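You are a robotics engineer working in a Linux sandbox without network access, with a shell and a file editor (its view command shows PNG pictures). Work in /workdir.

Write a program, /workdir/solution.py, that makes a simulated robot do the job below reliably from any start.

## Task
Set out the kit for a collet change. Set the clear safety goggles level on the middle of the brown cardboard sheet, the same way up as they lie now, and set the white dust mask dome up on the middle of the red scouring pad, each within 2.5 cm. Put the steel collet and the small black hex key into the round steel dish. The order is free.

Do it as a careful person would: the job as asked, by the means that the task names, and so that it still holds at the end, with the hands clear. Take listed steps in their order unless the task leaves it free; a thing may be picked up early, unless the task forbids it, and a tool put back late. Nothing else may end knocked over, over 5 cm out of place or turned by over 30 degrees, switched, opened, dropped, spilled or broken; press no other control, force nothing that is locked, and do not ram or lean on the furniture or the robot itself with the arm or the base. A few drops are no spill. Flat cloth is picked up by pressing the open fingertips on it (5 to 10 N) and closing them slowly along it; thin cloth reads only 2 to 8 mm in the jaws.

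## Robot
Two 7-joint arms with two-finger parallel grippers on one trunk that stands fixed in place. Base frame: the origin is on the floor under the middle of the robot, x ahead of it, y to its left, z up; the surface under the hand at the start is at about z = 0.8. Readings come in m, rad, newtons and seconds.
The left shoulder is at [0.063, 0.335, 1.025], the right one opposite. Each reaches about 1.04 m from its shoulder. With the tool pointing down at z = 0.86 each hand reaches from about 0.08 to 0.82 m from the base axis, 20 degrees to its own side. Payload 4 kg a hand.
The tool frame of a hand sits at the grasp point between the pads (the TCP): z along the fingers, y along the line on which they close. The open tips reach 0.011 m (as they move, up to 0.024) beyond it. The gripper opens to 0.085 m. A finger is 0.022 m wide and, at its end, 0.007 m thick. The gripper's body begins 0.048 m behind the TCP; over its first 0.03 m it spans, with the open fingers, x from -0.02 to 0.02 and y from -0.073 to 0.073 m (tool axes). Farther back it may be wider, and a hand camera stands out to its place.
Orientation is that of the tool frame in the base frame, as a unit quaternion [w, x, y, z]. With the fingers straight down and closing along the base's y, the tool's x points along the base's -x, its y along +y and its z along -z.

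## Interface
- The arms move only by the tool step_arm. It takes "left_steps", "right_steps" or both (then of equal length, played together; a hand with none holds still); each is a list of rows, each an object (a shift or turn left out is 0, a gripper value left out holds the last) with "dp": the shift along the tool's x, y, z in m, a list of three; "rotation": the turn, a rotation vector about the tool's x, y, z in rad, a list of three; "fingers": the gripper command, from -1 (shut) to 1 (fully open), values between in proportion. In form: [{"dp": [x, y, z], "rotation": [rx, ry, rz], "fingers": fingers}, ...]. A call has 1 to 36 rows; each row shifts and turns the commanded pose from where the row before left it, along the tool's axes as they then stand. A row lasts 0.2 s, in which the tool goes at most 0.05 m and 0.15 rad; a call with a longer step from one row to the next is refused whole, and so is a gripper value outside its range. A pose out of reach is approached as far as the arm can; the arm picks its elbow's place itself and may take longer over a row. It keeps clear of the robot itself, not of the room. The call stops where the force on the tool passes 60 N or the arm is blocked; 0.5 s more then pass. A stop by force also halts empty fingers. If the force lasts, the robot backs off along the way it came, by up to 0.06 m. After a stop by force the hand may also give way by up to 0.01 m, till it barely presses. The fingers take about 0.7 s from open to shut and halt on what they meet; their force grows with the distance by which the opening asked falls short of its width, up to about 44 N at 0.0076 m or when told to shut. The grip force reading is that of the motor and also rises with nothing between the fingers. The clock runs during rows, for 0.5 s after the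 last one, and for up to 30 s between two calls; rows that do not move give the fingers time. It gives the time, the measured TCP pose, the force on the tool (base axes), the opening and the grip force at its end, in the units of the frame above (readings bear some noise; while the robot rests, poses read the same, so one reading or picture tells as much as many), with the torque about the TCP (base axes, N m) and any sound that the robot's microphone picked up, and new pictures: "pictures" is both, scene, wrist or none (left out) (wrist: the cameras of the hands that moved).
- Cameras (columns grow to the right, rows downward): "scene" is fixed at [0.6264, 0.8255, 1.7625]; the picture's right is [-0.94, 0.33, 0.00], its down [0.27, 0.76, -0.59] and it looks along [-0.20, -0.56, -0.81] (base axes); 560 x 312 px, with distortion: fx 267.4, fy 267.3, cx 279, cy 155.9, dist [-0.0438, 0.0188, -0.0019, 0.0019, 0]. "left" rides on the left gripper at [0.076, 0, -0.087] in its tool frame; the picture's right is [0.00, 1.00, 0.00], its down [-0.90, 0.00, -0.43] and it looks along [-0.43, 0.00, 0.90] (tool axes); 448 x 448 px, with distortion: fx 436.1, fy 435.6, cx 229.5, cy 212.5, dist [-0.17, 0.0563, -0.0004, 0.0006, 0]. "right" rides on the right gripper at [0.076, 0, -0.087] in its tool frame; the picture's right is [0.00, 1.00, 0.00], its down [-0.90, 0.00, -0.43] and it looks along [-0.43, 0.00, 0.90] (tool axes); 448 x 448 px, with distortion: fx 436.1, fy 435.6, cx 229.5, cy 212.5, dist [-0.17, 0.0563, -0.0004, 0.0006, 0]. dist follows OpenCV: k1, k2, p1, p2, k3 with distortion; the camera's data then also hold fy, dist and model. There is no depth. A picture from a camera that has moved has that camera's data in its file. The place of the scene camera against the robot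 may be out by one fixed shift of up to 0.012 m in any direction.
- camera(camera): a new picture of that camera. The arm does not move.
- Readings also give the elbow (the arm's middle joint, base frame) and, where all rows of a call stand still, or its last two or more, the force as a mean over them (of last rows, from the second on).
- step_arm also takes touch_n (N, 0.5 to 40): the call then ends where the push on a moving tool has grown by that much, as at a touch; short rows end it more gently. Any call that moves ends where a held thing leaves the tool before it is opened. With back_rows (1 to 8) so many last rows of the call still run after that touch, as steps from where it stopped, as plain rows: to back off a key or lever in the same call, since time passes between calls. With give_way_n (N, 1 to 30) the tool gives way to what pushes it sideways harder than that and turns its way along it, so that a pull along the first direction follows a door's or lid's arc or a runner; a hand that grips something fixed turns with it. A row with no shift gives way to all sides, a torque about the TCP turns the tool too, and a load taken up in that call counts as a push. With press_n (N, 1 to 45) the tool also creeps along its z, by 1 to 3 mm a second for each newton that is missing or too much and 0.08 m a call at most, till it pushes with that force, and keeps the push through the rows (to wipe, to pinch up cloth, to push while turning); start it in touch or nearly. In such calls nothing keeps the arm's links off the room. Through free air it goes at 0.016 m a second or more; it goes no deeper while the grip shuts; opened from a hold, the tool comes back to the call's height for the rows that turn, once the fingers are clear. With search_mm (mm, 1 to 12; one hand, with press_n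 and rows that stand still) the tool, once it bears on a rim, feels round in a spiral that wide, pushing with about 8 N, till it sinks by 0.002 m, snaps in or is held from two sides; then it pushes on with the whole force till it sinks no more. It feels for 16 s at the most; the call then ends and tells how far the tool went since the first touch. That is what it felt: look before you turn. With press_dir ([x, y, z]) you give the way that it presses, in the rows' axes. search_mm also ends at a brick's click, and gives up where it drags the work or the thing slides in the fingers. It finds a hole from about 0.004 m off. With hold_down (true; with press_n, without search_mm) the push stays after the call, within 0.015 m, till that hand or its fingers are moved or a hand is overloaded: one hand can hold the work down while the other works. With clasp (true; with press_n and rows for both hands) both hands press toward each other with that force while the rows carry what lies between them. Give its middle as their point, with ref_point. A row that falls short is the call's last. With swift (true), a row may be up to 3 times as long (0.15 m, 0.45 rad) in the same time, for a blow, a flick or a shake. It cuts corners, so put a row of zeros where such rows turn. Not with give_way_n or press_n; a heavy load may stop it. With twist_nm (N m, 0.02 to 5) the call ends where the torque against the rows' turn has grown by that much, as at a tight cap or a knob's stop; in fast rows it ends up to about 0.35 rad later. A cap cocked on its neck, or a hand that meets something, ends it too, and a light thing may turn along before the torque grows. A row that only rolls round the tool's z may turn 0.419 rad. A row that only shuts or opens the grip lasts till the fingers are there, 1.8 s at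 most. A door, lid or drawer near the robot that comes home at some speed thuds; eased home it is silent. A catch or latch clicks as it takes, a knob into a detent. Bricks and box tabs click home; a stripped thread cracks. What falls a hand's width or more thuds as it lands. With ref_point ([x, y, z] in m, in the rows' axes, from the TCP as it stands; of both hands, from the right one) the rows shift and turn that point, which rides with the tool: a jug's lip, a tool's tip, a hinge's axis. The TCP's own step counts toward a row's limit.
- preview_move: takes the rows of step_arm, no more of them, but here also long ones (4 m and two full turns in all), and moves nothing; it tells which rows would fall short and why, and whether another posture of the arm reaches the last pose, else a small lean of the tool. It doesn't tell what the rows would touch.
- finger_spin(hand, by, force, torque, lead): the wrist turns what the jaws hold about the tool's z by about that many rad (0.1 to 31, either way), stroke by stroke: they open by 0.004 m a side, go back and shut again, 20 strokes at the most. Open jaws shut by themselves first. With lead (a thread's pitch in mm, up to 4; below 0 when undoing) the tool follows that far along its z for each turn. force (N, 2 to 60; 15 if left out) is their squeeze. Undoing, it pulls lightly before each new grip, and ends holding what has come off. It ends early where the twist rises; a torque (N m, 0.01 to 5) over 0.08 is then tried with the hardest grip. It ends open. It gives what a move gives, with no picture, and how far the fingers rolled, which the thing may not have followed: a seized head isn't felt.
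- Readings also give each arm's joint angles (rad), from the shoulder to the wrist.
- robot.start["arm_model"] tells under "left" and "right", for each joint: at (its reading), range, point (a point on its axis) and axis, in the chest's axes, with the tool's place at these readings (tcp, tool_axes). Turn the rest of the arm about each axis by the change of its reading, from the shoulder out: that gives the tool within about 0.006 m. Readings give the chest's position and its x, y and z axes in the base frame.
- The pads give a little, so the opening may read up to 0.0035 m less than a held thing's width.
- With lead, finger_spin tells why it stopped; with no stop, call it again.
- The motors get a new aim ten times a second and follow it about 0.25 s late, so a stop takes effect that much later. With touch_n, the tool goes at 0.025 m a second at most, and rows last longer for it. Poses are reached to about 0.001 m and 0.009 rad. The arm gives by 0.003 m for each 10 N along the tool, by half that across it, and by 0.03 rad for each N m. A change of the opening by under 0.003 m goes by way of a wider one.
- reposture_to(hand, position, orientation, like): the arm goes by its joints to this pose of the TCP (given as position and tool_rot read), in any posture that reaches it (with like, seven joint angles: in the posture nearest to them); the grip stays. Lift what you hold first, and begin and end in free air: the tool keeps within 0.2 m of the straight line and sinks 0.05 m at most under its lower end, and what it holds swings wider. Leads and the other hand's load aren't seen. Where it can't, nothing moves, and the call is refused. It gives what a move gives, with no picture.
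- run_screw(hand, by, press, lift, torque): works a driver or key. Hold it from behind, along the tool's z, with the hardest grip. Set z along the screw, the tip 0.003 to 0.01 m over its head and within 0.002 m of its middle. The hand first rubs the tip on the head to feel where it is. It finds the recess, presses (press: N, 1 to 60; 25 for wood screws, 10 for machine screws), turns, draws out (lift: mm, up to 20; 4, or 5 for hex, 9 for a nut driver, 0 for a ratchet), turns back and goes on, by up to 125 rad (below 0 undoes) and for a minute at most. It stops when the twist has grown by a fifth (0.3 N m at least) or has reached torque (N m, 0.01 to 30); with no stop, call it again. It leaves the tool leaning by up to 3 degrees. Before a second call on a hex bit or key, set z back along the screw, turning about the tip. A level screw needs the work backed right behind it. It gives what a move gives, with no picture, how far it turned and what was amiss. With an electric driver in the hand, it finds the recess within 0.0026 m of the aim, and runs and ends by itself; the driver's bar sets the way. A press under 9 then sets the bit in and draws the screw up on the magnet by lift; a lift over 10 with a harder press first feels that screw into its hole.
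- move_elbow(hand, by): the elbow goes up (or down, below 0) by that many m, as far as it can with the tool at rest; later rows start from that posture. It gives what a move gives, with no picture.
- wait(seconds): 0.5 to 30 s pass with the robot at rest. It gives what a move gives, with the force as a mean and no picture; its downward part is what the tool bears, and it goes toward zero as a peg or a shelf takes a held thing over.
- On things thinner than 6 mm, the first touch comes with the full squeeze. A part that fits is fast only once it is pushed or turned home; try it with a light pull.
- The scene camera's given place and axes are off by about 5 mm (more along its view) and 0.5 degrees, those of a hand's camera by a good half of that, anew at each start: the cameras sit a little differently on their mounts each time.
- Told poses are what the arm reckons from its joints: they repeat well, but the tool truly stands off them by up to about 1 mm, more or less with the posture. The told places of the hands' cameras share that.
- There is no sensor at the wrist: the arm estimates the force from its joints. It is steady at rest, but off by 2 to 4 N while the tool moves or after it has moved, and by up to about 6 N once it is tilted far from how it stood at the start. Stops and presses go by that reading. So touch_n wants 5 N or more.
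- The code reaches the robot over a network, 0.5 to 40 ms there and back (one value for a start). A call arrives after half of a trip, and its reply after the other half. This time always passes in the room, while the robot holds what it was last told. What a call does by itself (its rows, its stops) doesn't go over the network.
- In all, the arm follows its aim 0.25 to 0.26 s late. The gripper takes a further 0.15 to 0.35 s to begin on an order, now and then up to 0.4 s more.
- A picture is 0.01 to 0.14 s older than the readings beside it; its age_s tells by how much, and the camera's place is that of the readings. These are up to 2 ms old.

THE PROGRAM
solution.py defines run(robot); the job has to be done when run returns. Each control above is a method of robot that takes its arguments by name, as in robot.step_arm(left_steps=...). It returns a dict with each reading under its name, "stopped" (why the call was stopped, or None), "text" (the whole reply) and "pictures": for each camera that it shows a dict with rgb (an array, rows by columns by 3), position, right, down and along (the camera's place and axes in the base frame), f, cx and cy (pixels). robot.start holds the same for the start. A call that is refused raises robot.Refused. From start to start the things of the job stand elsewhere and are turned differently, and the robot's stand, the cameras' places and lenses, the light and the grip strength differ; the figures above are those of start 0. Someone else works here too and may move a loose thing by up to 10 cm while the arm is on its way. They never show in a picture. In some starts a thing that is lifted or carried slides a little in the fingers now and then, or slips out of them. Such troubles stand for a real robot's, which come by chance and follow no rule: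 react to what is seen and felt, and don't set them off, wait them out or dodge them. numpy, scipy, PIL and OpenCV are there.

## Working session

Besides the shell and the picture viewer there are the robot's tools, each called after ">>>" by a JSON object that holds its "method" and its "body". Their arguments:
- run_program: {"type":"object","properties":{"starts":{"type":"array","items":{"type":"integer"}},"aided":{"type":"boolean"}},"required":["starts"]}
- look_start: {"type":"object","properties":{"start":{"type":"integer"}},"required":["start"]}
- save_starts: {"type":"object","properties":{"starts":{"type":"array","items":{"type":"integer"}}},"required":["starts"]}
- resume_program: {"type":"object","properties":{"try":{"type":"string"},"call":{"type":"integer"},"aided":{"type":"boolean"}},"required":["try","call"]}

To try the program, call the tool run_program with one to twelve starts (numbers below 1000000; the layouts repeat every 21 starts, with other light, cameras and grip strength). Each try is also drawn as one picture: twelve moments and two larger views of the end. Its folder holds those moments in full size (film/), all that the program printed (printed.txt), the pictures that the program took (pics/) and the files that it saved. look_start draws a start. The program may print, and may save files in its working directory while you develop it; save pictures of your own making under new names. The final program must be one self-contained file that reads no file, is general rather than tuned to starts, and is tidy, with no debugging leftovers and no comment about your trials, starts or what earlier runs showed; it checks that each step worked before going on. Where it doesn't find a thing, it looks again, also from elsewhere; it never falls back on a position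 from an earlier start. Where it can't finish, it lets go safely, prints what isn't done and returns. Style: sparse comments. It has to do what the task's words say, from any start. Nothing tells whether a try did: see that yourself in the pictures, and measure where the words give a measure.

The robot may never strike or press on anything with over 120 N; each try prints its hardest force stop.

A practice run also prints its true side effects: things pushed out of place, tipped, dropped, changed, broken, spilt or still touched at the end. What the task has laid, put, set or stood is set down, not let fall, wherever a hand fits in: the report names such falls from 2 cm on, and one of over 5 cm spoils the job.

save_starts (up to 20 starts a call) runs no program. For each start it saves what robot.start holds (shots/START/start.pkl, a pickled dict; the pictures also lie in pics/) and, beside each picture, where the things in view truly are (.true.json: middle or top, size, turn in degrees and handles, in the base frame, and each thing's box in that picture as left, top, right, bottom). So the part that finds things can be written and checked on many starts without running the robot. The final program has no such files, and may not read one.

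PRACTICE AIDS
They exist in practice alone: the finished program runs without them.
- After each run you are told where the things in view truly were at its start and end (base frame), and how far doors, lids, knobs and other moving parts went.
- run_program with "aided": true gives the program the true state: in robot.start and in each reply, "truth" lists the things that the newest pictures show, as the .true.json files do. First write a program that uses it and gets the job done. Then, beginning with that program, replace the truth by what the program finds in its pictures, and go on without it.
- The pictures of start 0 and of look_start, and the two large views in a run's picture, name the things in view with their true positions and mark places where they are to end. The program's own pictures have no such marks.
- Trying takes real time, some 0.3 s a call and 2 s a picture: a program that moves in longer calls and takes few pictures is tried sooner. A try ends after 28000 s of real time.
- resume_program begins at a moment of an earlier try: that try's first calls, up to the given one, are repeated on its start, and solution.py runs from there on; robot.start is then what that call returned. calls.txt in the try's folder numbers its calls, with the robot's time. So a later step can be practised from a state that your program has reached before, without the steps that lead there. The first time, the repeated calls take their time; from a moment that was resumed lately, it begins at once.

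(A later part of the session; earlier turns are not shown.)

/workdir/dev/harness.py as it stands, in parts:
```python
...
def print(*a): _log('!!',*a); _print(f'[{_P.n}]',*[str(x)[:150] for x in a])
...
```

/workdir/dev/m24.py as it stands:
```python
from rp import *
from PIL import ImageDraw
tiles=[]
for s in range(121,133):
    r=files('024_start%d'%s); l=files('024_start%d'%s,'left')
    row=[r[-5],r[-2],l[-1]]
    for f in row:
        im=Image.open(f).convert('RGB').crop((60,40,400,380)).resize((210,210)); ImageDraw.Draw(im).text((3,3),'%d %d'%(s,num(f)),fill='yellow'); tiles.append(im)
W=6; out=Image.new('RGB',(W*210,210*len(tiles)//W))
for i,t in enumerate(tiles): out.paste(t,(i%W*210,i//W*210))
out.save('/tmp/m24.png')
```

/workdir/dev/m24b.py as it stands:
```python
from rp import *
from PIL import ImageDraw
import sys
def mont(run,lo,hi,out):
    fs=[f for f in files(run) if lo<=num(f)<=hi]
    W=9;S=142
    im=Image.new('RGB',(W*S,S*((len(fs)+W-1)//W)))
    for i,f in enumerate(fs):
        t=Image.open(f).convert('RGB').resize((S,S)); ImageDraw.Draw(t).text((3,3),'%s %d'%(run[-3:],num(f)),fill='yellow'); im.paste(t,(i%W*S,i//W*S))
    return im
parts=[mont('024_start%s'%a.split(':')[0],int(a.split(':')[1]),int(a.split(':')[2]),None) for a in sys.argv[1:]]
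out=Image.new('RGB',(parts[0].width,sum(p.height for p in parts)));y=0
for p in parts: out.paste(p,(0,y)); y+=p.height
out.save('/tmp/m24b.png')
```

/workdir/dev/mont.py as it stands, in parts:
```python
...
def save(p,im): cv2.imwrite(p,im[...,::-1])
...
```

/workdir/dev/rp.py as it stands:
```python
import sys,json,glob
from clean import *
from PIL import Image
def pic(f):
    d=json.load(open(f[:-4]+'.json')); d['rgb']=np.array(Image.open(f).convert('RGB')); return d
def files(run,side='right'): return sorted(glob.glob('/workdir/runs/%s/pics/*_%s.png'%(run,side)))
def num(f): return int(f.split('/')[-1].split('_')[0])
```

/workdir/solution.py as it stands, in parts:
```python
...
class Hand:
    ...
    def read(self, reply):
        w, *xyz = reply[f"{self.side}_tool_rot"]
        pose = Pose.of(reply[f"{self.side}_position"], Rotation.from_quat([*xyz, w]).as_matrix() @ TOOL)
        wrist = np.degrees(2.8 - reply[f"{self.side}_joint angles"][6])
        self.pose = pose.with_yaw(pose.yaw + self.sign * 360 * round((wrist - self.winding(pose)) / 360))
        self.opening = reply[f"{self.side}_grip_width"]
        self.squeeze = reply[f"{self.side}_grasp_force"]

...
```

>>> {"method": "run_program", "body": {"starts": [133,134,135,136,137,138,139,140,141,142]}}

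```text
start 133: the program ran to its end; ended at 243 s after 201 calls; force stops 0; side effects: none; picture: runs/027_start133/film.png
truly, at the start (base frame, m): safety goggles middle [0.424, 0.132, 0.837], turned -153.0 degrees; cardboard sheet middle [0.49, 0.382, 0.802], turned -90.0 degrees; dust mask middle [0.475, -0.228, 0.832], turned -90.0 degrees; scouring pad middle [0.475, -0.068, 0.805], turned -90.0 degrees; steel collet middle [0.574, -0.37, 0.821], turned -64.0 degrees; weighing dish middle [0.558, -0.505, 0.82], turned -58.0 degrees; four millimetre hex key middle [0.379, -0.417, 0.802], turned -141.0 degrees; console emergency stop middle [0.619, -0.5, 0.935], slid to 0.0 (shut 0.0, open 0.008); blue count clear button middle [0.636, -0.385, 0.85], slid to -0.0 (shut 0.0, open 0.004); cell light switch middle [0.631, -0.456, 0.852], turned to 90.0 degrees (shut 0.0, open 90.0); black stop button middle [0.636, -0.335, 0.85], slid to -0.0 (shut 0.0, open 0.004); nail brush middle [0.445, -0.538, 0.817], turned -90.0 degrees; green start button middle [0.636, -0.285, 0.85], slid to -0.0 (shut 0.0, open 0.004); main switch middle [0.631, -0.531, 0.852], turned to 90.0 degrees (shut 0.0, open 90.0); eighty-hole perforated plate middle [0.774, 0.106, 0.876], turned -89.0 degrees; thin carbide rod middle [0.936, 0.041, 0.907], turned -154.0 degrees
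truly, at the end (base frame, m): safety goggles middle [0.491, 0.38, 0.842], turned -148.0 degrees; cardboard sheet middle [0.49, 0.382, 0.802], turned -90.0 degrees; dust mask middle [0.476, -0.069, 0.84], turned -89.0 degrees; scouring pad middle [0.475, -0.068, 0.804], turned -90.0 degrees; steel collet middle [0.566, -0.495, 0.825], turned -76.0 degrees; weighing dish middle [0.558, -0.507, 0.82], turned -58.0 degrees; four millimetre hex key middle [0.554, -0.496, 0.827], turned 120.0 degrees; console emergency stop middle [0.619, -0.5, 0.935], slid to 0.0 (shut 0.0, open 0.008); black stop button middle [0.636, -0.335, 0.85], slid to -0.0 (shut 0.0, open 0.004); green start button middle [0.636, -0.285, 0.85], slid to -0.0 (shut 0.0, open 0.004); blue count clear button middle [0.636, -0.385, 0.85], slid to -0.0 (shut 0.0, open 0.004); nail brush middle [0.445, -0.538, 0.817], turned -90.0 degrees; cell light switch middle [0.631, -0.456, 0.852], turned to 90.0 degrees (shut 0.0, open 90.0); main switch middle [0.631, -0.531, 0.852], turned to 90.0 degrees (shut 0.0, open 90.0)
truly, parts that move: console emergency stop slides from 0 (shut) to 8 (open) mm: 0 at the start, 0 to 0 on the way, 0 at the end; blue count clear button slides from 0 (shut) to 4 (open) mm: -0 at the start, -0 to -0 on the way, -0 at the end; cell light switch turns from 0 (shut) to 90 (open) degrees: 90 at the start, 90 to 90 on the way, 90 at the end; black stop button slides from 0 (shut) to 4 (open) mm: -0 at the start, -0 to -0 on the way, -0 at the end; green start button slides from 0 (shut) to 4 (open) mm: -0 at the start, -0 to -0 on the way, -0 at the end; main switch turns from 0 (shut) to 90 (open) degrees: 90 at the start, 90 to 90 on the way, 90 at the end; jaws drawer slides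 from 0 (shut) to 420 (open) mm: 0 at the start, 0 to 0 on the way, 0 at the end; collets drawer slides from 0 (shut) to 420 (open) mm: 0 at the start, 0 to 0 on the way, 0 at the end

start 134: the program ran to its end; ended at 249 s after 228 calls; force stops 0; side effects: none; picture: runs/027_start134/film.png
truly, at the start (base frame, m): safety goggles middle [0.409, 0.206, 0.837], turned 95.0 degrees; cardboard sheet middle [0.484, 0.547, 0.802], turned 86.0 degrees; dust mask middle [0.475, -0.152, 0.832], turned -90.0 degrees; scouring pad middle [0.475, 0.008, 0.805], turned -90.0 degrees; steel collet middle [0.582, -0.079, 0.821], turned 160.0 degrees; weighing dish middle [0.564, -0.376, 0.82], turned 76.0 degrees; four millimetre hex key middle [0.382, -0.347, 0.802], turned -178.0 degrees; eighty-hole perforated plate middle [0.774, 0.106, 0.876], turned -89.0 degrees; green start button middle [0.636, -0.285, 0.85], slid to -0.0 (shut 0.0, open 0.004); black stop button middle [0.636, -0.335, 0.85], slid to -0.0 (shut 0.0, open 0.004); blue count clear button middle [0.636, -0.385, 0.85], slid to -0.0 (shut 0.0, open 0.004); console emergency stop middle [0.619, -0.5, 0.935], slid to 0.0 (shut 0.0, open 0.008); nail brush middle [0.445, -0.462, 0.817], turned -90.0 degrees
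truly, at the end (base frame, m): safety goggles middle [0.482, 0.548, 0.842], turned 94.0 degrees; cardboard sheet middle [0.484, 0.547, 0.802], turned 86.0 degrees; dust mask middle [0.479, 0.007, 0.84], turned -88.0 degrees; scouring pad middle [0.475, 0.008, 0.804], turned -90.0 degrees; steel collet middle [0.558, -0.376, 0.825], turned 163.0 degrees; weighing dish middle [0.564, -0.376, 0.82], turned 76.0 degrees; four millimetre hex key middle [0.565, -0.388, 0.827], turned -99.0 degrees; nail brush middle [0.445, -0.462, 0.817], turned -90.0 degrees; console emergency stop middle [0.619, -0.5, 0.935], slid to 0.0 (shut 0.0, open 0.008); black stop button middle [0.636, -0.335, 0.85], slid to -0.0 (shut 0.0, open 0.004); green start button middle [0.636, -0.285, 0.85], slid to -0.0 (shut 0.0, open 0.004); blue count clear button middle [0.636, -0.385, 0.85], slid to -0.0 (shut 0.0, open 0.004); cell light switch middle [0.631, -0.456, 0.852], turned to 90.0 degrees (shut 0.0, open 90.0); main switch middle [0.631, -0.531, 0.852], turned to 90.0 degrees (shut 0.0, open 90.0)
truly, parts that move: green start button slides from 0 (shut) to 4 (open) mm: -0 at the start, -0 to -0 on the way, -0 at the end; black stop button slides from 0 (shut) to 4 (open) mm: -0 at the start, -0 to -0 on the way, -0 at the end; blue count clear button slides from 0 (shut) to 4 (open) mm: -0 at the start, -0 to -0 on the way, -0 at the end; console emergency stop slides from 0 (shut) to 8 (open) mm: 0 at the start, 0 to 0 on the way, 0 at the end; cell light switch turns from 0 (shut) to 90 (open) degrees: 90 at the start, 90 to 90 on the way, 90 at the end; main switch turns from 0 (shut) to 90 (open) degrees: 90 at the start, 90 to 90 on the way, 90 at the end; jaws drawer slides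 from 0 (shut) to 420 (open) mm: 0 at the start, 0 to 0 on the way, 0 at the end; collets drawer slides from 0 (shut) to 420 (open) mm: 0 at the start, 0 to 0 on the way, 0 at the end
the collet isn't seen where it was

start 135: the program ran to its end; ended at 229 s after 201 calls; force stops 0; side effects: none; picture: runs/027_start135/film.png
truly, at the start (base frame, m): safety goggles middle [0.6, 0.115, 0.838], turned -5.0 degrees; cardboard sheet middle [0.54, 0.399, 0.802], turned -90.0 degrees; dust mask middle [0.618, -0.264, 0.832], turned 71.0 degrees; scouring pad middle [0.464, -0.081, 0.804], turned 123.0 degrees; steel collet middle [0.636, -0.094, 0.821], turned -74.0 degrees; weighing dish middle [0.613, -0.479, 0.82], turned -163.0 degrees; four millimetre hex key middle [0.458, -0.28, 0.802], turned 22.0 degrees; green start button middle [0.686, -0.335, 0.85], slid to -0.0 (shut 0.0, open 0.004); eighty-hole perforated plate middle [0.824, 0.056, 0.876], turned -89.0 degrees; nail brush middle [0.495, -0.521, 0.817], turned -90.0 degrees; black stop button middle [0.686, -0.385, 0.85], slid to -0.0 (shut 0.0, open 0.004)
truly, at the end (base frame, m): safety goggles middle [0.538, 0.399, 0.842], turned 26.0 degrees; cardboard sheet middle [0.54, 0.399, 0.802], turned -90.0 degrees; dust mask middle [0.468, -0.079, 0.84], turned 71.0 degrees; scouring pad middle [0.464, -0.081, 0.804], turned 123.0 degrees; steel collet middle [0.608, -0.485, 0.825], turned -74.0 degrees; weighing dish middle [0.613, -0.479, 0.82], turned -163.0 degrees; four millimetre hex key middle [0.626, -0.48, 0.827], turned -10.0 degrees; nail brush middle [0.495, -0.521, 0.817], turned -90.0 degrees; green start button middle [0.686, -0.335, 0.85], slid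 to -0.0 (shut 0.0, open 0.004); console emergency stop middle [0.669, -0.55, 0.935], slid to 0.0 (shut 0.0, open 0.008); black stop button middle [0.686, -0.385, 0.85], slid to -0.0 (shut 0.0, open 0.004); blue count clear button middle [0.686, -0.435, 0.85], slid to -0.0 (shut 0.0, open 0.004); cell light switch middle [0.682, -0.506, 0.852], turned to 90.0 degrees (shut 0.0, open 90.0)
truly, parts that move: green start button slides from 0 (shut) to 4 (open) mm: -0 at the start, -0 to -0 on the way, -0 at the end; black stop button slides from 0 (shut) to 4 (open) mm: -0 at the start, -0 to -0 on the way, -0 at the end; console emergency stop slides from 0 (shut) to 8 (open) mm: 0 at the start, 0 to 0 on the way, 0 at the end; blue count clear button slides from 0 (shut) to 4 (open) mm: -0 at the start, -0 to -0 on the way, -0 at the end; cell light switch turns from 0 (shut) to 90 (open) degrees: 90 at the start, 90 to 90 on the way, 90 at the end; main switch turns from 0 (shut) to 90 (open) degrees: 90 at the start, 90 to 90 on the way, 90 at the end; jaws drawer slides from 0 (shut) to 420 (open) mm: 0 at the start, 0 to 0 on the way, 0 at the end; collets drawer slides from 0 (shut) to 420 (open) mm: 0 at the start, 0 to 0 on the way, 0 at the end

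start 136: the program ran to its end; ended at 249 s after 228 calls; force stops 0; side effects: none; picture: runs/027_start136/film.png
truly, at the start (base frame, m): safety goggles middle [0.475, 0.282, 0.837], turned -90.0 degrees; cardboard sheet middle [0.503, 0.689, 0.802], turned -92.0 degrees; dust mask middle [0.559, -0.099, 0.832], turned 33.0 degrees; scouring pad middle [0.475, 0.102, 0.805], turned -90.0 degrees; steel collet middle [0.6, 0.022, 0.821], turned 138.0 degrees; weighing dish middle [0.39, -0.125, 0.82], turned -167.0 degrees; four millimetre hex key middle [0.367, -0.322, 0.802], turned -82.0 degrees; green start button middle [0.636, -0.235, 0.85], slid to -0.0 (shut 0.0, open 0.004); nail brush middle [0.445, -0.368, 0.817], turned -90.0 degrees; eighty-hole perforated plate middle [0.774, 0.156, 0.876], turned -89.0 degrees
truly, at the end (base frame, m): safety goggles middle [0.505, 0.691, 0.842], turned -90.0 degrees; cardboard sheet middle [0.503, 0.689, 0.802], turned -92.0 degrees; dust mask middle [0.472, 0.105, 0.84], turned 33.0 degrees; scouring pad middle [0.475, 0.102, 0.804], turned -90.0 degrees; steel collet middle [0.378, -0.12, 0.825], turned 147.0 degrees; weighing dish middle [0.39, -0.125, 0.82], turned -167.0 degrees; four millimetre hex key middle [0.392, -0.134, 0.826], turned -81.0 degrees; nail brush middle [0.445, -0.368, 0.817], turned -90.0 degrees; console emergency stop middle [0.619, -0.45, 0.935], slid to 0.0 (shut 0.0, open 0.008); blue count clear button middle [0.636, -0.335, 0.85], slid to -0.0 (shut 0.0, open 0.004); black stop button middle [0.636, -0.285, 0.85], slid to -0.0 (shut 0.0, open 0.004); cell light switch middle [0.632, -0.406, 0.852], turned to 90.0 degrees (shut 0.0, open 90.0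); green start button middle [0.636, -0.235, 0.85], slid to -0.0 (shut 0.0, open 0.004); main switch middle [0.631, -0.481, 0.852], turned to 90.0 degrees (shut 0.0, open 90.0)
truly, parts that move: green start button slides from 0 (shut) to 4 (open) mm: -0 at the start, -0 to -0 on the way, -0 at the end; console emergency stop slides from 0 (shut) to 8 (open) mm: 0 at the start, 0 to 0 on the way, 0 at the end; blue count clear button slides from 0 (shut) to 4 (open) mm: -0 at the start, -0 to -0 on the way, -0 at the end; cell light switch turns from 0 (shut) to 90 (open) degrees: 90 at the start, 90 to 90 on the way, 90 at the end; main switch turns from 0 (shut) to 90 (open) degrees: 90 at the start, 90 to 90 on the way, 90 at the end; black stop button slides from 0 (shut) to 4 (open) mm: -0 at the start, -0 to -0 on the way, -0 at the end; jaws drawer slides from 0 (shut) to 420 (open) mm: 0 at the start, 0 to 0 on the way, 0 at the end; collets drawer slides from 0 (shut) to 420 (open) mm: 0 at the start, 0 to 0 on the way, 0 at the end
the collet isn't seen where it was

start 137: the program ran to its end; ended at 245 s after 201 calls; force stops 0; side effects: none; picture: runs/027_start137/film.png
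truly, at the start (base frame, m): safety goggles middle [0.367, 0.16, 0.837], turned -82.0 degrees; cardboard sheet middle [0.431, 0.5, 0.802], turned 173.0 degrees; dust mask middle [0.495, -0.196, 0.832], turned 98.0 degrees; scouring pad middle [0.4, -0.03, 0.805], turned -90.0 degrees; steel collet middle [0.349, -0.204, 0.821], turned 124.0 degrees; weighing dish middle [0.494, -0.432, 0.82], turned -32.0 degrees; four millimetre hex key middle [0.334, -0.253, 0.802], turned -176.0 degrees; console emergency stop middle [0.569, -0.5, 0.935], slid to 0.0 (shut 0.0, open 0.008); cell light switch middle [0.581, -0.456, 0.852], turned to 90.0 degrees (shut 0.0, open 90.0); blue count clear button middle [0.586, -0.385, 0.85], slid to -0.0 (shut 0.0, open 0.004); main switch middle [0.581, -0.531, 0.852], turned to 90.0 degrees (shut 0.0, open 90.0); black stop button middle [0.586, -0.335, 0.85], slid to -0.0 (shut 0.0, open 0.004); nail brush middle [0.37, -0.5, 0.817], turned -90.0 degrees; green start button middle [0.586, -0.285, 0.85], slid to -0.0 (shut 0.0, open 0.004); eighty-hole perforated plate middle [0.724, 0.106, 0.876], turned -89.0 degrees
truly, at the end (base frame, m): safety goggles middle [0.431, 0.498, 0.842], turned -82.0 degrees; cardboard sheet middle [0.431, 0.5, 0.802], turned 173.0 degrees; dust mask middle [0.397, -0.031, 0.84], turned 99.0 degrees; scouring pad middle [0.4, -0.03, 0.804], turned -90.0 degrees; steel collet middle [0.489, -0.419, 0.825], turned 124.0 degrees; weighing dish middle [0.494, -0.432, 0.82], turned -32.0 degrees; four millimetre hex key middle [0.484, -0.437, 0.827], turned -141.0 degrees; console emergency stop middle [0.569, -0.5, 0.935], slid to 0.0 (shut 0.0, open 0.008); black stop button middle [0.586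, -0.335, 0.85], slid to -0.0 (shut 0.0, open 0.004); green start button middle [0.586, -0.285, 0.85], slid to -0.0 (shut 0.0, open 0.004); blue count clear button middle [0.586, -0.385, 0.85], slid to -0.0 (shut 0.0, open 0.004); nail brush middle [0.37, -0.5, 0.817], turned -90.0 degrees; cell light switch middle [0.581, -0.456, 0.852], turned to 90.0 degrees (shut 0.0, open 90.0); main switch middle [0.581, -0.531, 0.852], turned to 90.0 degrees (shut 0.0, open 90.0)
truly, parts that move: console emergency stop slides from 0 (shut) to 8 (open) mm: 0 at the start, 0 to 0 on the way, 0 at the end; cell light switch turns from 0 (shut) to 90 (open) degrees: 90 at the start, 90 to 90 on the way, 90 at the end; blue count clear button slides from 0 (shut) to 4 (open) mm: -0 at the start, -0 to -0 on the way, -0 at the end; main switch turns from 0 (shut) to 90 (open) degrees: 90 at the start, 90 to 90 on the way, 90 at the end; black stop button slides from 0 (shut) to 4 (open) mm: -0 at the start, -0 to -0 on the way, -0 at the end; green start button slides from 0 (shut) to 4 (open) mm: -0 at the start, -0 to -0 on the way, -0 at the end; jaws drawer slides from 0 (shut) to 420 (open) mm: 0 at the start, 0 to 0 on the way, 0 at the end; collets drawer slides from 0 (shut) to 420 (open) mm: 0 at the start, 0 to 0 on the way, 0 at the end

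start 138: the program ran to its end; ended at 291 s after 252 calls; force stops 0; side effects: none; picture: runs/027_start138/film.png
truly, at the start (base frame, m): safety goggles middle [0.475, 0.182, 0.837], turned -90.0 degrees; cardboard sheet middle [0.451, 0.43, 0.802], turned -172.0 degrees; dust mask middle [0.43, -0.2, 0.832], turned -165.0 degrees; scouring pad middle [0.465, -0.004, 0.805], turned 56.0 degrees; steel collet middle [0.401, -0.382, 0.821], turned 149.0 degrees; weighing dish middle [0.561, -0.417, 0.82], turned 146.0 degrees; four millimetre hex key middle [0.37, -0.475, 0.802], turned 102.0 degrees; console emergency stop middle [0.619, -0.55, 0.935], slid to 0.0 (shut 0.0, open 0.008); nail brush middle [0.445, -0.468, 0.817], turned -90.0 degrees; blue count clear button middle [0.636, -0.435, 0.85], slid to -0.0 (shut 0.0, open 0.004); cell light switch middle [0.632, -0.506, 0.852], turned to 90.0 degrees (shut 0.0, open 90.0); black stop button middle [0.636, -0.385, 0.85], slid to -0.0 (shut 0.0, open 0.004); green start button middle [0.636, -0.335, 0.85], slid to -0.0 (shut 0.0, open 0.004); main switch middle [0.632, -0.581, 0.852], turned to 90.0 degrees (shut 0.0, open 90.0); eighty-hole perforated plate middle [0.774, 0.056, 0.876], turned -89.0 degrees
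truly, at the end (base frame, m): safety goggles middle [0.45, 0.429, 0.842], turned -90.0 degrees; cardboard sheet middle [0.451, 0.43, 0.802], turned -172.0 degrees; dust mask middle [0.467, -0.005, 0.84], turned -165.0 degrees; scouring pad middle [0.466, -0.003, 0.804], turned 56.0 degrees; steel collet middle [0.567, -0.423, 0.825], turned 119.0 degrees; weighing dish middle [0.561, -0.417, 0.82], turned 146.0 degrees; four millimetre hex key middle [0.561, -0.406, 0.827], turned 80.0 degrees; nail brush middle [0.445, -0.468, 0.817], turned -90.0 degrees; green start button middle [0.636, -0.335, 0.85], slid to -0.0 (shut 0.0, open 0.004); console emergency stop middle [0.619, -0.55, 0.935], slid to 0.0 (shut 0.0, open 0.008); black stop button middle [0.636, -0.385, 0.85], slid to -0.0 (shut 0.0, open 0.004); blue count clear button middle [0.636, -0.435, 0.85], slid to -0.0 (shut 0.0, open 0.004); cell light switch middle [0.632, -0.506, 0.852], turned to 90.0 degrees (shut 0.0, open 90.0); main switch middle [0.632, -0.581, 0.852], turned to 90.0 degrees (shut 0.0, open 90.0)
truly, parts that move: console emergency stop slides from 0 (shut) to 8 (open) mm: 0 at the start, 0 to 0 on the way, 0 at the end; blue count clear button slides from 0 (shut) to 4 (open) mm: -0 at the start, -0 to -0 on the way, -0 at the end; cell light switch turns from 0 (shut) to 90 (open) degrees: 90 at the start, 90 to 90 on the way, 90 at the end; black stop button slides from 0 (shut) to 4 (open) mm: -0 at the start, -0 to -0 on the way, -0 at the end; green start button slides from 0 (shut) to 4 (open) mm: -0 at the start, -0 to -0 on the way, -0 at the end; main switch turns from 0 (shut) to 90 (open) degrees: 90 at the start, 90 to 90 on the way, 90 at the end; jaws drawer slides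 from 0 (shut) to 420 (open) mm: 0 at the start, 0 to 0 on the way, 0 at the end; collets drawer slides from 0 (shut) to 420 (open) mm: 0 at the start, 0 to 0 on the way, 0 at the end
the key isn't seen where it was

start 139: the program ran to its end; ended at 338 s after 280 calls; force stops 0; side effects: none; picture: runs/027_start139/film.png
truly, at the start (base frame, m): safety goggles middle [0.428, 0.206, 0.837], turned -96.0 degrees; cardboard sheet middle [0.385, 0.497, 0.802], turned -1.0 degrees; dust mask middle [0.475, -0.182, 0.832], turned 12.0 degrees; scouring pad middle [0.503, -0.009, 0.805], turned -92.0 degrees; steel collet middle [0.498, -0.469, 0.821], turned -163.0 degrees; weighing dish middle [0.504, -0.38, 0.82], turned 177.0 degrees; four millimetre hex key middle [0.335, -0.261, 0.802], turned 158.0 degrees; eighty-hole perforated plate middle [0.724, 0.156, 0.876], turned -89.0 degrees; console emergency stop middle [0.569, -0.45, 0.935], slid to 0.0 (shut 0.0, open 0.008); nail brush middle [0.369, -0.45, 0.817], turned -90.0 degrees; cell light switch middle [0.582, -0.406, 0.852], turned to 90.0 degrees (shut 0.0, open 90.0); blue count clear button middle [0.586, -0.335, 0.85], slid to -0.0 (shut 0.0, open 0.004); main switch middle [0.582, -0.481, 0.852], turned to 90.0 degrees (shut 0.0, open 90.0); black stop button middle [0.586, -0.285, 0.85], slid to -0.0 (shut 0.0, open 0.004); green start button middle [0.586, -0.235, 0.85], slid to -0.0 (shut 0.0, open 0.004); thin carbide rod middle [0.886, 0.074, 0.907], turned -117.0 degrees
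truly, at the end (base frame, m): safety goggles middle [0.385, 0.497, 0.842], turned -96.0 degrees; cardboard sheet middle [0.385, 0.497, 0.802], turned -1.0 degrees; dust mask middle [0.501, -0.009, 0.84], turned 26.0 degrees; scouring pad middle [0.503, -0.009, 0.804], turned -92.0 degrees; steel collet middle [0.508, -0.393, 0.825], turned -94.0 degrees; weighing dish middle [0.502, -0.38, 0.82], turned 177.0 degrees; four millimetre hex key middle [0.503, -0.359, 0.826], turned 59.0 degrees; console emergency stop middle [0.569, -0.45, 0.935], slid to 0.0 (shut 0.0, open 0.008); nail brush middle [0.369, -0.45, 0.817], turned -90.0 degrees; blue count clear button middle [0.586, -0.335, 0.85], slid to -0.0 (shut 0.0, open 0.004); black stop button middle [0.586, -0.285, 0.85], slid to -0.0 (shut 0.0, open 0.004); cell light switch middle [0.582, -0.406, 0.852], turned to 90.0 degrees (shut 0.0, open 90.0); green start button middle [0.586, -0.235, 0.85], slid to -0.0 (shut 0.0, open 0.004); main switch middle [0.582, -0.481, 0.852], turned to 90.0 degrees (shut 0.0, open 90.0); eighty-hole perforated plate middle [0.724, 0.156, 0.876], turned -89.0 degrees
truly, parts that move: console emergency stop slides from 0 (shut) to 8 (open) mm: 0 at the start, 0 to 0 on the way, 0 at the end; cell light switch turns from 0 (shut) to 90 (open) degrees: 90 at the start, 90 to 90 on the way, 90 at the end; blue count clear button slides from 0 (shut) to 4 (open) mm: -0 at the start, -0 to -0 on the way, -0 at the end; main switch turns from 0 (shut) to 90 (open) degrees: 90 at the start, 90 to 90 on the way, 90 at the end; black stop button slides from 0 (shut) to 4 (open) mm: -0 at the start, -0 to -0 on the way, -0 at the end; green start button slides from 0 (shut) to 4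 (open) mm: -0 at the start, -0 to -0 on the way, -0 at the end; jaws drawer slides from 0 (shut) to 420 (open) mm: 0 at the start, 0 to 0 on the way, 0 at the end; collets drawer slides from 0 (shut) to 420 (open) mm: 0 at the start, 0 to 0 on the way, 0 at the end
the left hand stopped in row 11 (left hand): the held thing left the tool; the commanded pose is now the measured one
the right hand stopped in row 13 (right hand): the held thing left the tool; the commanded pose is now the measured one
the collet isn't seen where it was

start 140: the program ran to its end; ended at 230 s after 203 calls; force stops 0; side effects: none; picture: runs/027_start140/film.png
truly, at the start (base frame, m): safety goggles middle [0.524, 0.224, 0.837], turned -23.0 degrees; cardboard sheet middle [0.515, 0.47, 0.802], turned -90.0 degrees; dust mask middle [0.451, -0.133, 0.832], turned -179.0 degrees; scouring pad middle [0.5, 0.02, 0.805], turned -90.0 degrees; steel collet middle [0.66, -0.121, 0.821], turned 11.0 degrees; weighing dish middle [0.586, -0.365, 0.82], turned -130.0 degrees; four millimetre hex key middle [0.471, -0.274, 0.802], turned 88.0 degrees; green start button middle [0.686, -0.235, 0.85], slid to -0.0 (shut 0.0, open 0.004); nail brush middle [0.47, -0.45, 0.817], turned -90.0 degrees; black stop button middle [0.686, -0.285, 0.85], slid to -0.0 (shut 0.0, open 0.004); console emergency stop middle [0.669, -0.45, 0.935], slid to 0.0 (shut 0.0, open 0.008); blue count clear button middle [0.686, -0.335, 0.85], slid to -0.0 (shut 0.0, open 0.004); eighty-hole perforated plate middle [0.824, 0.156, 0.876], turned -89.0 degrees
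truly, at the end (base frame, m): safety goggles middle [0.516, 0.469, 0.842], turned -23.0 degrees; cardboard sheet middle [0.515, 0.47, 0.802], turned -90.0 degrees; dust mask middle [0.498, 0.023, 0.84], turned -180.0 degrees; scouring pad middle [0.499, 0.02, 0.804], turned -90.0 degrees; steel collet middle [0.597, -0.366, 0.825], turned 11.0 degrees; weighing dish middle [0.586, -0.365, 0.82], turned -130.0 degrees; four millimetre hex key middle [0.584, -0.351, 0.828], turned 90.0 degrees; nail brush middle [0.47, -0.45, 0.817], turned -90.0 degrees; console emergency stop middle [0.669, -0.45, 0.935], slid to 0.0 (shut 0.0, open 0.008); blue count clear button middle [0.686, -0.335, 0.85], slid to -0.0 (shut 0.0, open 0.004); cell light switch middle [0.682, -0.406, 0.852], turned to 90.0 degrees (shut 0.0, open 90.0); green start button middle [0.686, -0.235, 0.85], slid to -0.0 (shut 0.0, open 0.004); main switch middle [0.682, -0.481, 0.852], turned to 90.0 degrees (shut 0.0, open 90.0)
truly, parts that move: green start button slides from 0 (shut) to 4 (open) mm: -0 at the start, -0 to -0 on the way, -0 at the end; black stop button slides from 0 (shut) to 4 (open) mm: -0 at the start, -0 to -0 on the way, -0 at the end; console emergency stop slides from 0 (shut) to 8 (open) mm: 0 at the start, 0 to 0 on the way, 0 at the end; blue count clear button slides from 0 (shut) to 4 (open) mm: -0 at the start, -0 to -0 on the way, -0 at the end; cell light switch turns from 0 (shut) to 90 (open) degrees: 90 at the start, 90 to 90 on the way, 90 at the end; main switch turns from 0 (shut) to 90 (open) degrees: 90 at the start, 90 to 90 on the way, 90 at the end; jaws drawer slides from 0 (shut) to 420 (open) mm: 0 at the start, 0 to 0 on the way, 0 at the end; collets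 drawer slides from 0 (shut) to 420 (open) mm: 0 at the start, 0 to 0 on the way, 0 at the end

start 141: the program ran to its end; ended at 248 s after 201 calls; force stops 0; side effects: none; picture: runs/027_start141/film.png
truly, at the start (base frame, m): safety goggles middle [0.586, 0.187, 0.837], turned 95.0 degrees; cardboard sheet middle [0.513, 0.456, 0.802], turned -4.0 degrees; dust mask middle [0.606, -0.293, 0.832], turned 20.0 degrees; scouring pad middle [0.608, -0.048, 0.805], turned 21.0 degrees; steel collet middle [0.483, -0.352, 0.821], turned 73.0 degrees; weighing dish middle [0.602, -0.498, 0.82], turned 126.0 degrees; four millimetre hex key middle [0.428, -0.447, 0.802], turned 99.0 degrees; console emergency stop middle [0.669, -0.5, 0.935], slid to 0.0 (shut 0.0, open 0.008); nail brush middle [0.495, -0.527, 0.817], turned -90.0 degrees; cell light switch middle [0.681, -0.456, 0.852], turned to 90.0 degrees (shut 0.0, open 90.0); blue count clear button middle [0.686, -0.385, 0.85], slid to -0.0 (shut 0.0, open 0.004); black stop button middle [0.686, -0.335, 0.85], slid to -0.0 (shut 0.0, open 0.004); main switch middle [0.681, -0.531, 0.852], turned to 90.0 degrees (shut 0.0, open 90.0); green start button middle [0.686, -0.285, 0.85], slid to -0.0 (shut 0.0, open 0.004); eighty-hole perforated plate middle [0.824, 0.106, 0.876], turned -89.0 degrees
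truly, at the end (base frame, m): safety goggles middle [0.513, 0.453, 0.842], turned 96.0 degrees; cardboard sheet middle [0.513, 0.456, 0.802], turned -4.0 degrees; dust mask middle [0.606, -0.046, 0.84], turned 66.0 degrees; scouring pad middle [0.608, -0.048, 0.804], turned 21.0 degrees; steel collet middle [0.607, -0.498, 0.825], turned 59.0 degrees; weighing dish middle [0.602, -0.498, 0.82], turned 126.0 degrees; four millimetre hex key middle [0.597, -0.488, 0.827], turned 100.0 degrees; console emergency stop middle [0.669, -0.5, 0.935], slid to 0.0 (shut 0.0, open 0.008); nail brush middle [0.495, -0.527, 0.817], turned -90.0 degrees; black stop button middle [0.686, -0.335, 0.85], slid to -0.0 (shut 0.0, open 0.004); blue count clear button middle [0.686, -0.385, 0.85], slid to -0.0 (shut 0.0, open 0.004); cell light switch middle [0.681, -0.456, 0.852], turned to 90.0 degrees (shut 0.0, open 90.0); main switch middle [0.681, -0.531, 0.852], turned to 90.0 degrees (shut 0.0, open 90.0)
truly, parts that move: console emergency stop slides from 0 (shut) to 8 (open) mm: 0 at the start, 0 to 0 on the way, 0 at the end; cell light switch turns from 0 (shut) to 90 (open) degrees: 90 at the start, 90 to 90 on the way, 90 at the end; blue count clear button slides from 0 (shut) to 4 (open) mm: -0 at the start, -0 to -0 on the way, -0 at the end; black stop button slides from 0 (shut) to 4 (open) mm: -0 at the start, -0 to -0 on the way, -0 at the end; main switch turns from 0 (shut) to 90 (open) degrees: 90 at the start, 90 to 90 on the way, 90 at the end; green start button slides from 0 (shut) to 4 (open) mm: -0 at the start, -0 to -0 on the way, -0 at the end; jaws drawer slides from 0 (shut) to 420 (open) mm: 0 at the start, 0 to 0 on the way, 0 at the end; collets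 drawer slides from 0 (shut) to 420 (open) mm: 0 at the start, 0 to 0 on the way, 0 at the end

start 142: the program ran to its end; ended at 253 s after 228 calls; force stops 0; side effects: none; picture: runs/027_start142/film.png
truly, at the start (base frame, m): safety goggles middle [0.525, 0.146, 0.837], turned -90.0 degrees; cardboard sheet middle [0.54, 0.416, 0.802], turned -90.0 degrees; dust mask middle [0.563, -0.196, 0.832], turned -7.0 degrees; scouring pad middle [0.525, -0.034, 0.805], turned -90.0 degrees; steel collet middle [0.637, -0.44, 0.821], turned -161.0 degrees; weighing dish middle [0.515, -0.368, 0.82], turned 129.0 degrees; four millimetre hex key middle [0.417, -0.288, 0.802], turned 83.0 degrees; eighty-hole perforated plate middle [0.824, 0.056, 0.876], turned -89.0 degrees; jaws drawer middle [0.602, 0.285, 0.687], slid to 0.0 (shut 0.0, open 0.42); nail brush middle [0.495, -0.504, 0.817], turned -90.0 degrees; green start button middle [0.686, -0.335, 0.85], slid to -0.0 (shut 0.0, open 0.004); black stop button middle [0.686, -0.385, 0.85], slid to -0.0 (shut 0.0, open 0.004)
truly, at the end (base frame, m): safety goggles middle [0.54, 0.414, 0.842], turned -92.0 degrees; cardboard sheet middle [0.54, 0.416, 0.802], turned -90.0 degrees; dust mask middle [0.525, -0.03, 0.84], turned -1.0 degrees; scouring pad middle [0.525, -0.034, 0.804], turned -90.0 degrees; steel collet middle [0.522, -0.373, 0.825], turned -160.0 degrees; weighing dish middle [0.515, -0.368, 0.82], turned 129.0 degrees; four millimetre hex key middle [0.514, -0.355, 0.827], turned 80.0 degrees; nail brush middle [0.495, -0.504, 0.817], turned -90.0 degrees; green start button middle [0.686, -0.335, 0.85], slid to -0.0 (shut 0.0, open 0.004); console emergency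 stop middle [0.669, -0.55, 0.935], slid to 0.0 (shut 0.0, open 0.008); black stop button middle [0.686, -0.385, 0.85], slid to -0.0 (shut 0.0, open 0.004); blue count clear button middle [0.686, -0.435, 0.85], slid to -0.0 (shut 0.0, open 0.004); cell light switch middle [0.682, -0.506, 0.852], turned to 90.0 degrees (shut 0.0, open 90.0)
truly, parts that move: jaws drawer slides from 0 (shut) to 420 (open) mm: 0 at the start, 0 to 0 on the way, 0 at the end; green start button slides from 0 (shut) to 4 (open) mm: -0 at the start, -0 to -0 on the way, -0 at the end; black stop button slides from 0 (shut) to 4 (open) mm: -0 at the start, -0 to -0 on the way, -0 at the end; console emergency stop slides from 0 (shut) to 8 (open) mm: 0 at the start, 0 to 0 on the way, 0 at the end; blue count clear button slides from 0 (shut) to 4 (open) mm: -0 at the start, -0 to -0 on the way, -0 at the end; cell light switch turns from 0 (shut) to 90 (open) degrees: 90 at the start, 90 to 90 on the way, 90 at the end; main switch turns from 0 (shut) to 90 (open) degrees: 90 at the start, 90 to 90 on the way, 90 at the end; collets drawer slides from 0 (shut) to 420 (open) mm: 0 at the start, 0 to 0 on the way, 0 at the end
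the fingers don't hold the collet
```

```bash
cd /workdir/dev; sed -e 's/range(121,133)/range(133,143)/; s/024_start/027_start/g' m24.py > m27.py; python m27.py; sed -e 's/024_start/027_start/g' m24b.py > m27b.py; python m27b.py 139:88:250 134:156:200 136:156:200 142:156:200 138:112:190
python - <<'E'
from rp import *
from PIL import ImageDraw
fs=[f for f in files('027_start139','left') if 38<num(f)<95]
im=Image.open('/tmp/m24b.png'); out=Image.new('RGB',(im.width,im.height+142)); out.paste(im,(0,142))
for i,f in enumerate(fs[:9]):
    t=Image.open(f).convert('RGB').resize((142,142)); ImageDraw.Draw(t).text((3,3),'139 L%d'%num(f),fill='yellow'); out.paste(t,(142*i,0))
out.save('/tmp/m27b.png'); print(out.size)
E
```

```text
(1278, 2130)
```

View /tmp/m24.png

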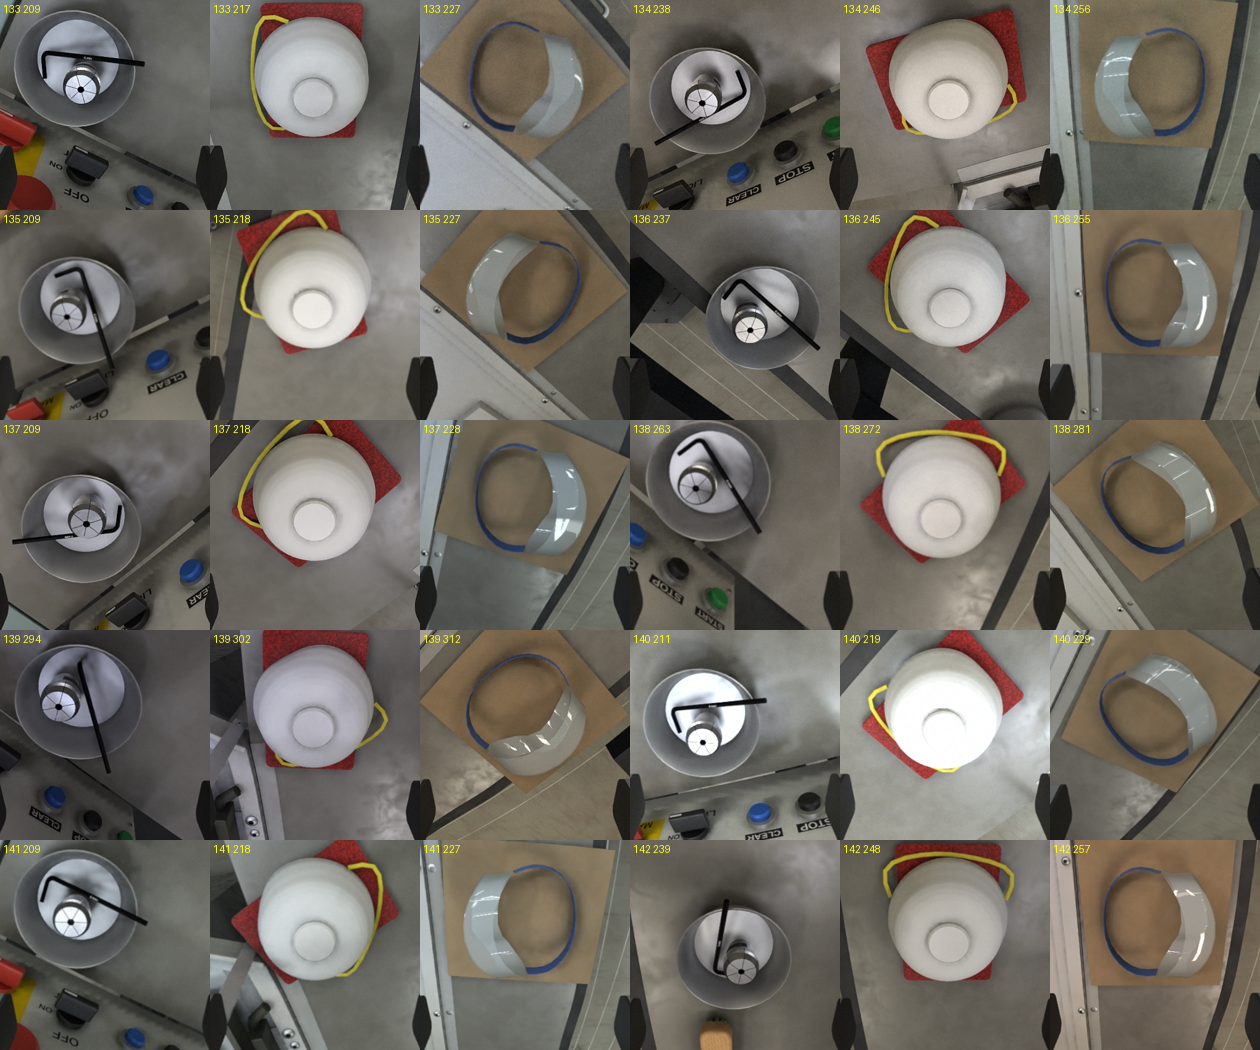

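View /tmp/m27b.png

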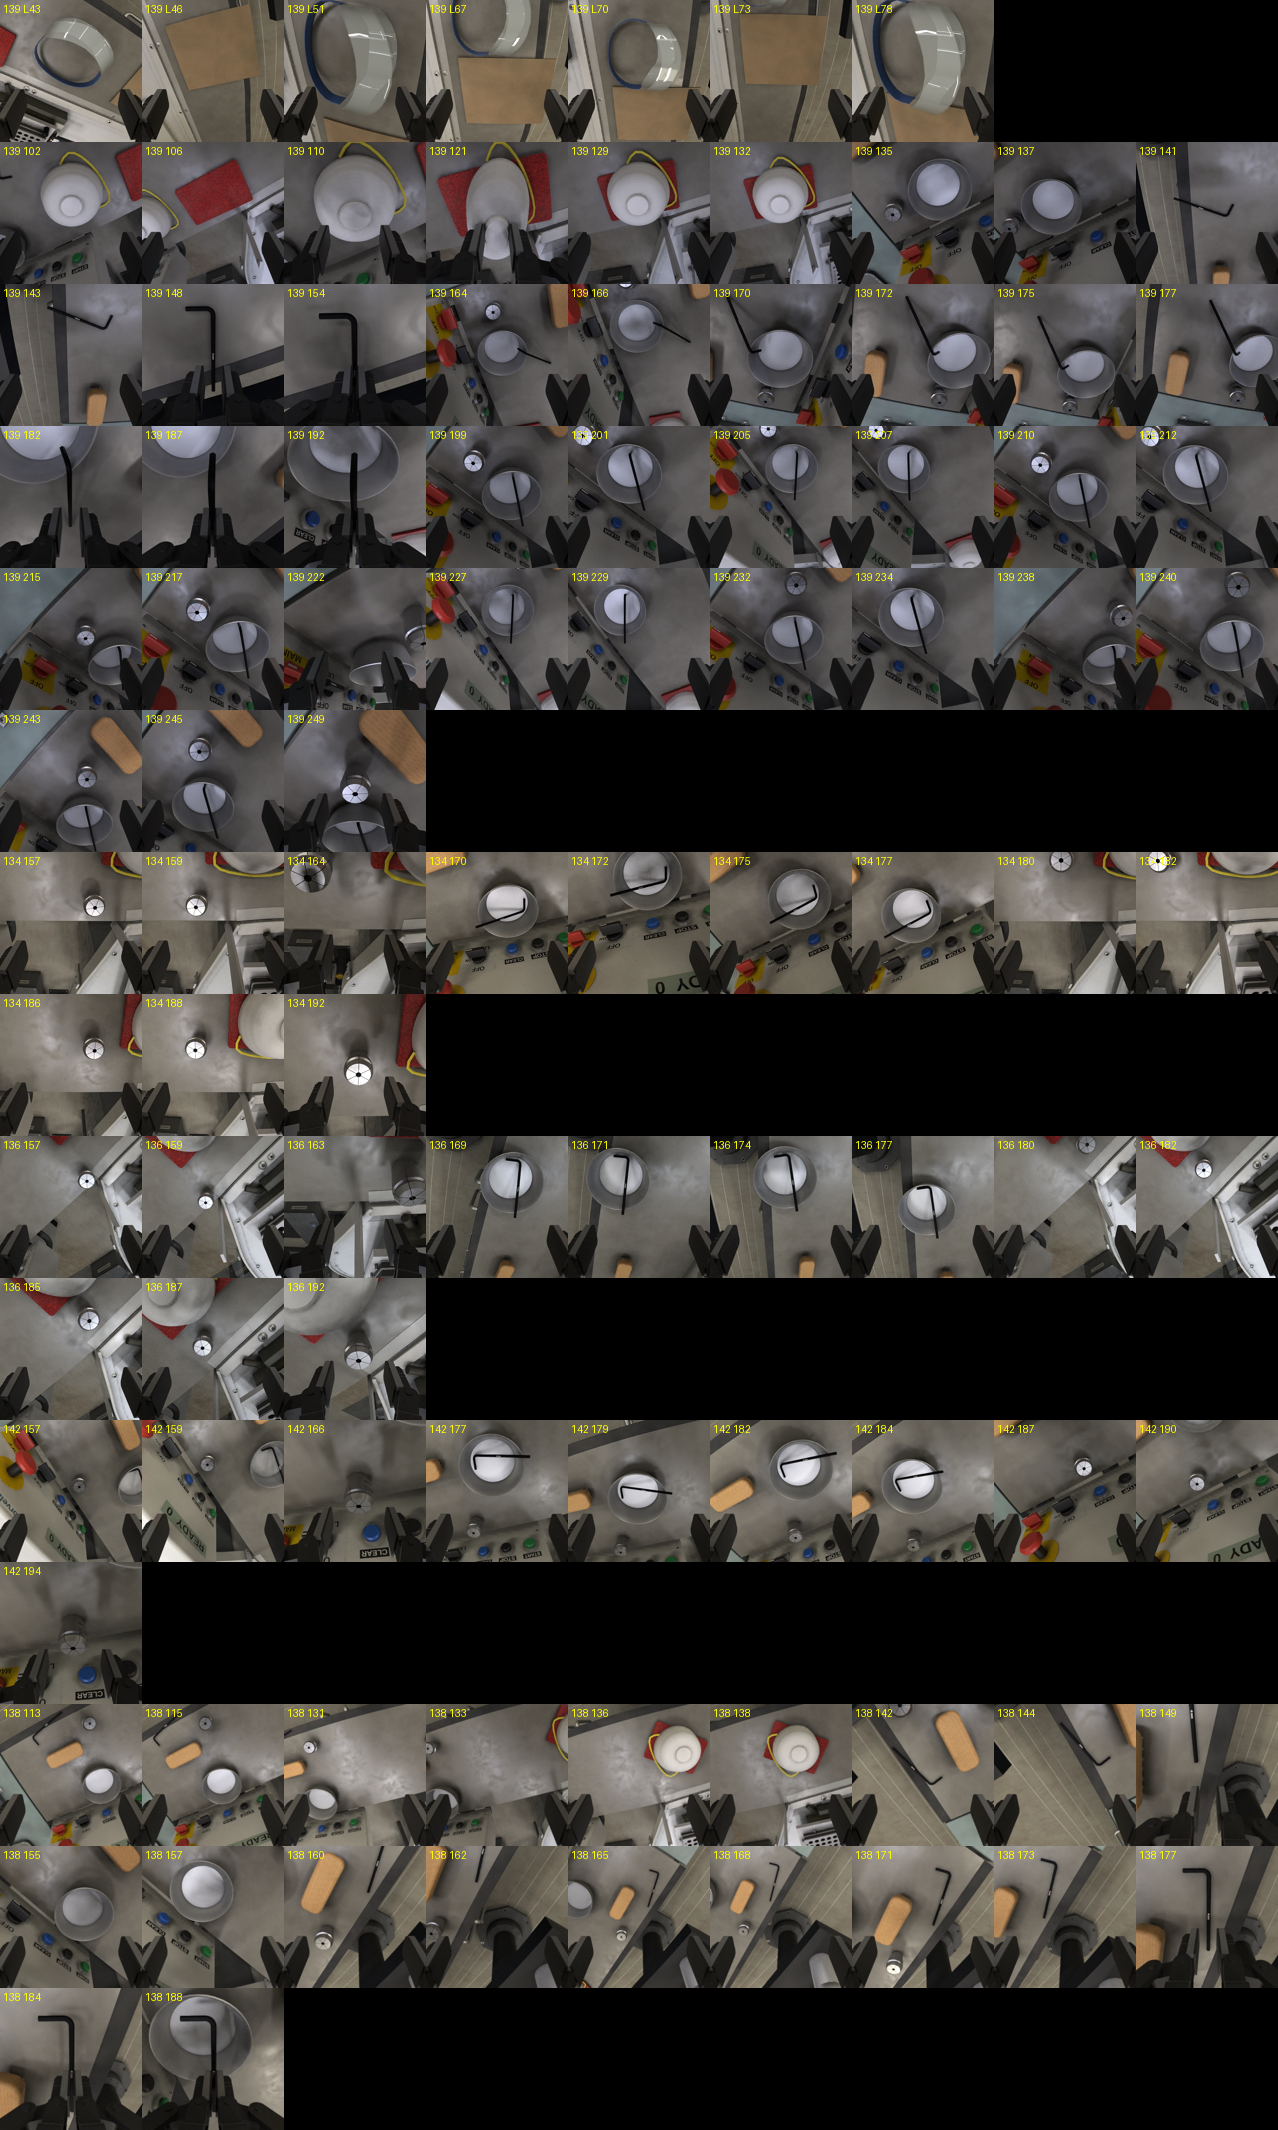

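```bash
cd /workdir; python - <<'E'
import glob
calls=open('runs/027_start142/calls.txt').read().splitlines()
pics=sorted(p for p in glob.glob('runs/027_start142/pics/*.png') if not p.split('/')[-1].startswith('000'))
cams=[i for i,c in enumerate(calls) if c.endswith('camera')]
i=cams[[p.split('/')[-1][:3] for p in pics].index('166')]
print('; '.join(calls[i:i+11]))
E
cmp solution.py runs/027_start142/solution.py && echo same-as-tried; python -m pyflakes solution.py 2>&1 | head -3; grep -n -i -E 'truth|open\(|pickle|imwrite|\.save|sleep' solution.py; grep -n 'print(' solution.py
```

```text
141 171.4 s camera; 142 172.1 s step_arm; 143 174.5 s step_arm; 144 176.3 s step_arm; 145 177.4 s step_arm; 146 178.7 s step_arm; 147 180.2 s step_arm; 148 181.5 s step_arm; 149 181.9 s preview_move; 150 183.7 s step_arm; 151 183.7 s camera
same-as-tried
python3.13: No module named pyflakes
1253:                print(trouble)
1272:            print(trouble)
1275:                print(f"Not done: the {name} isn't seen {'in' if target == 'dish' else 'on'} the {target}.")
```

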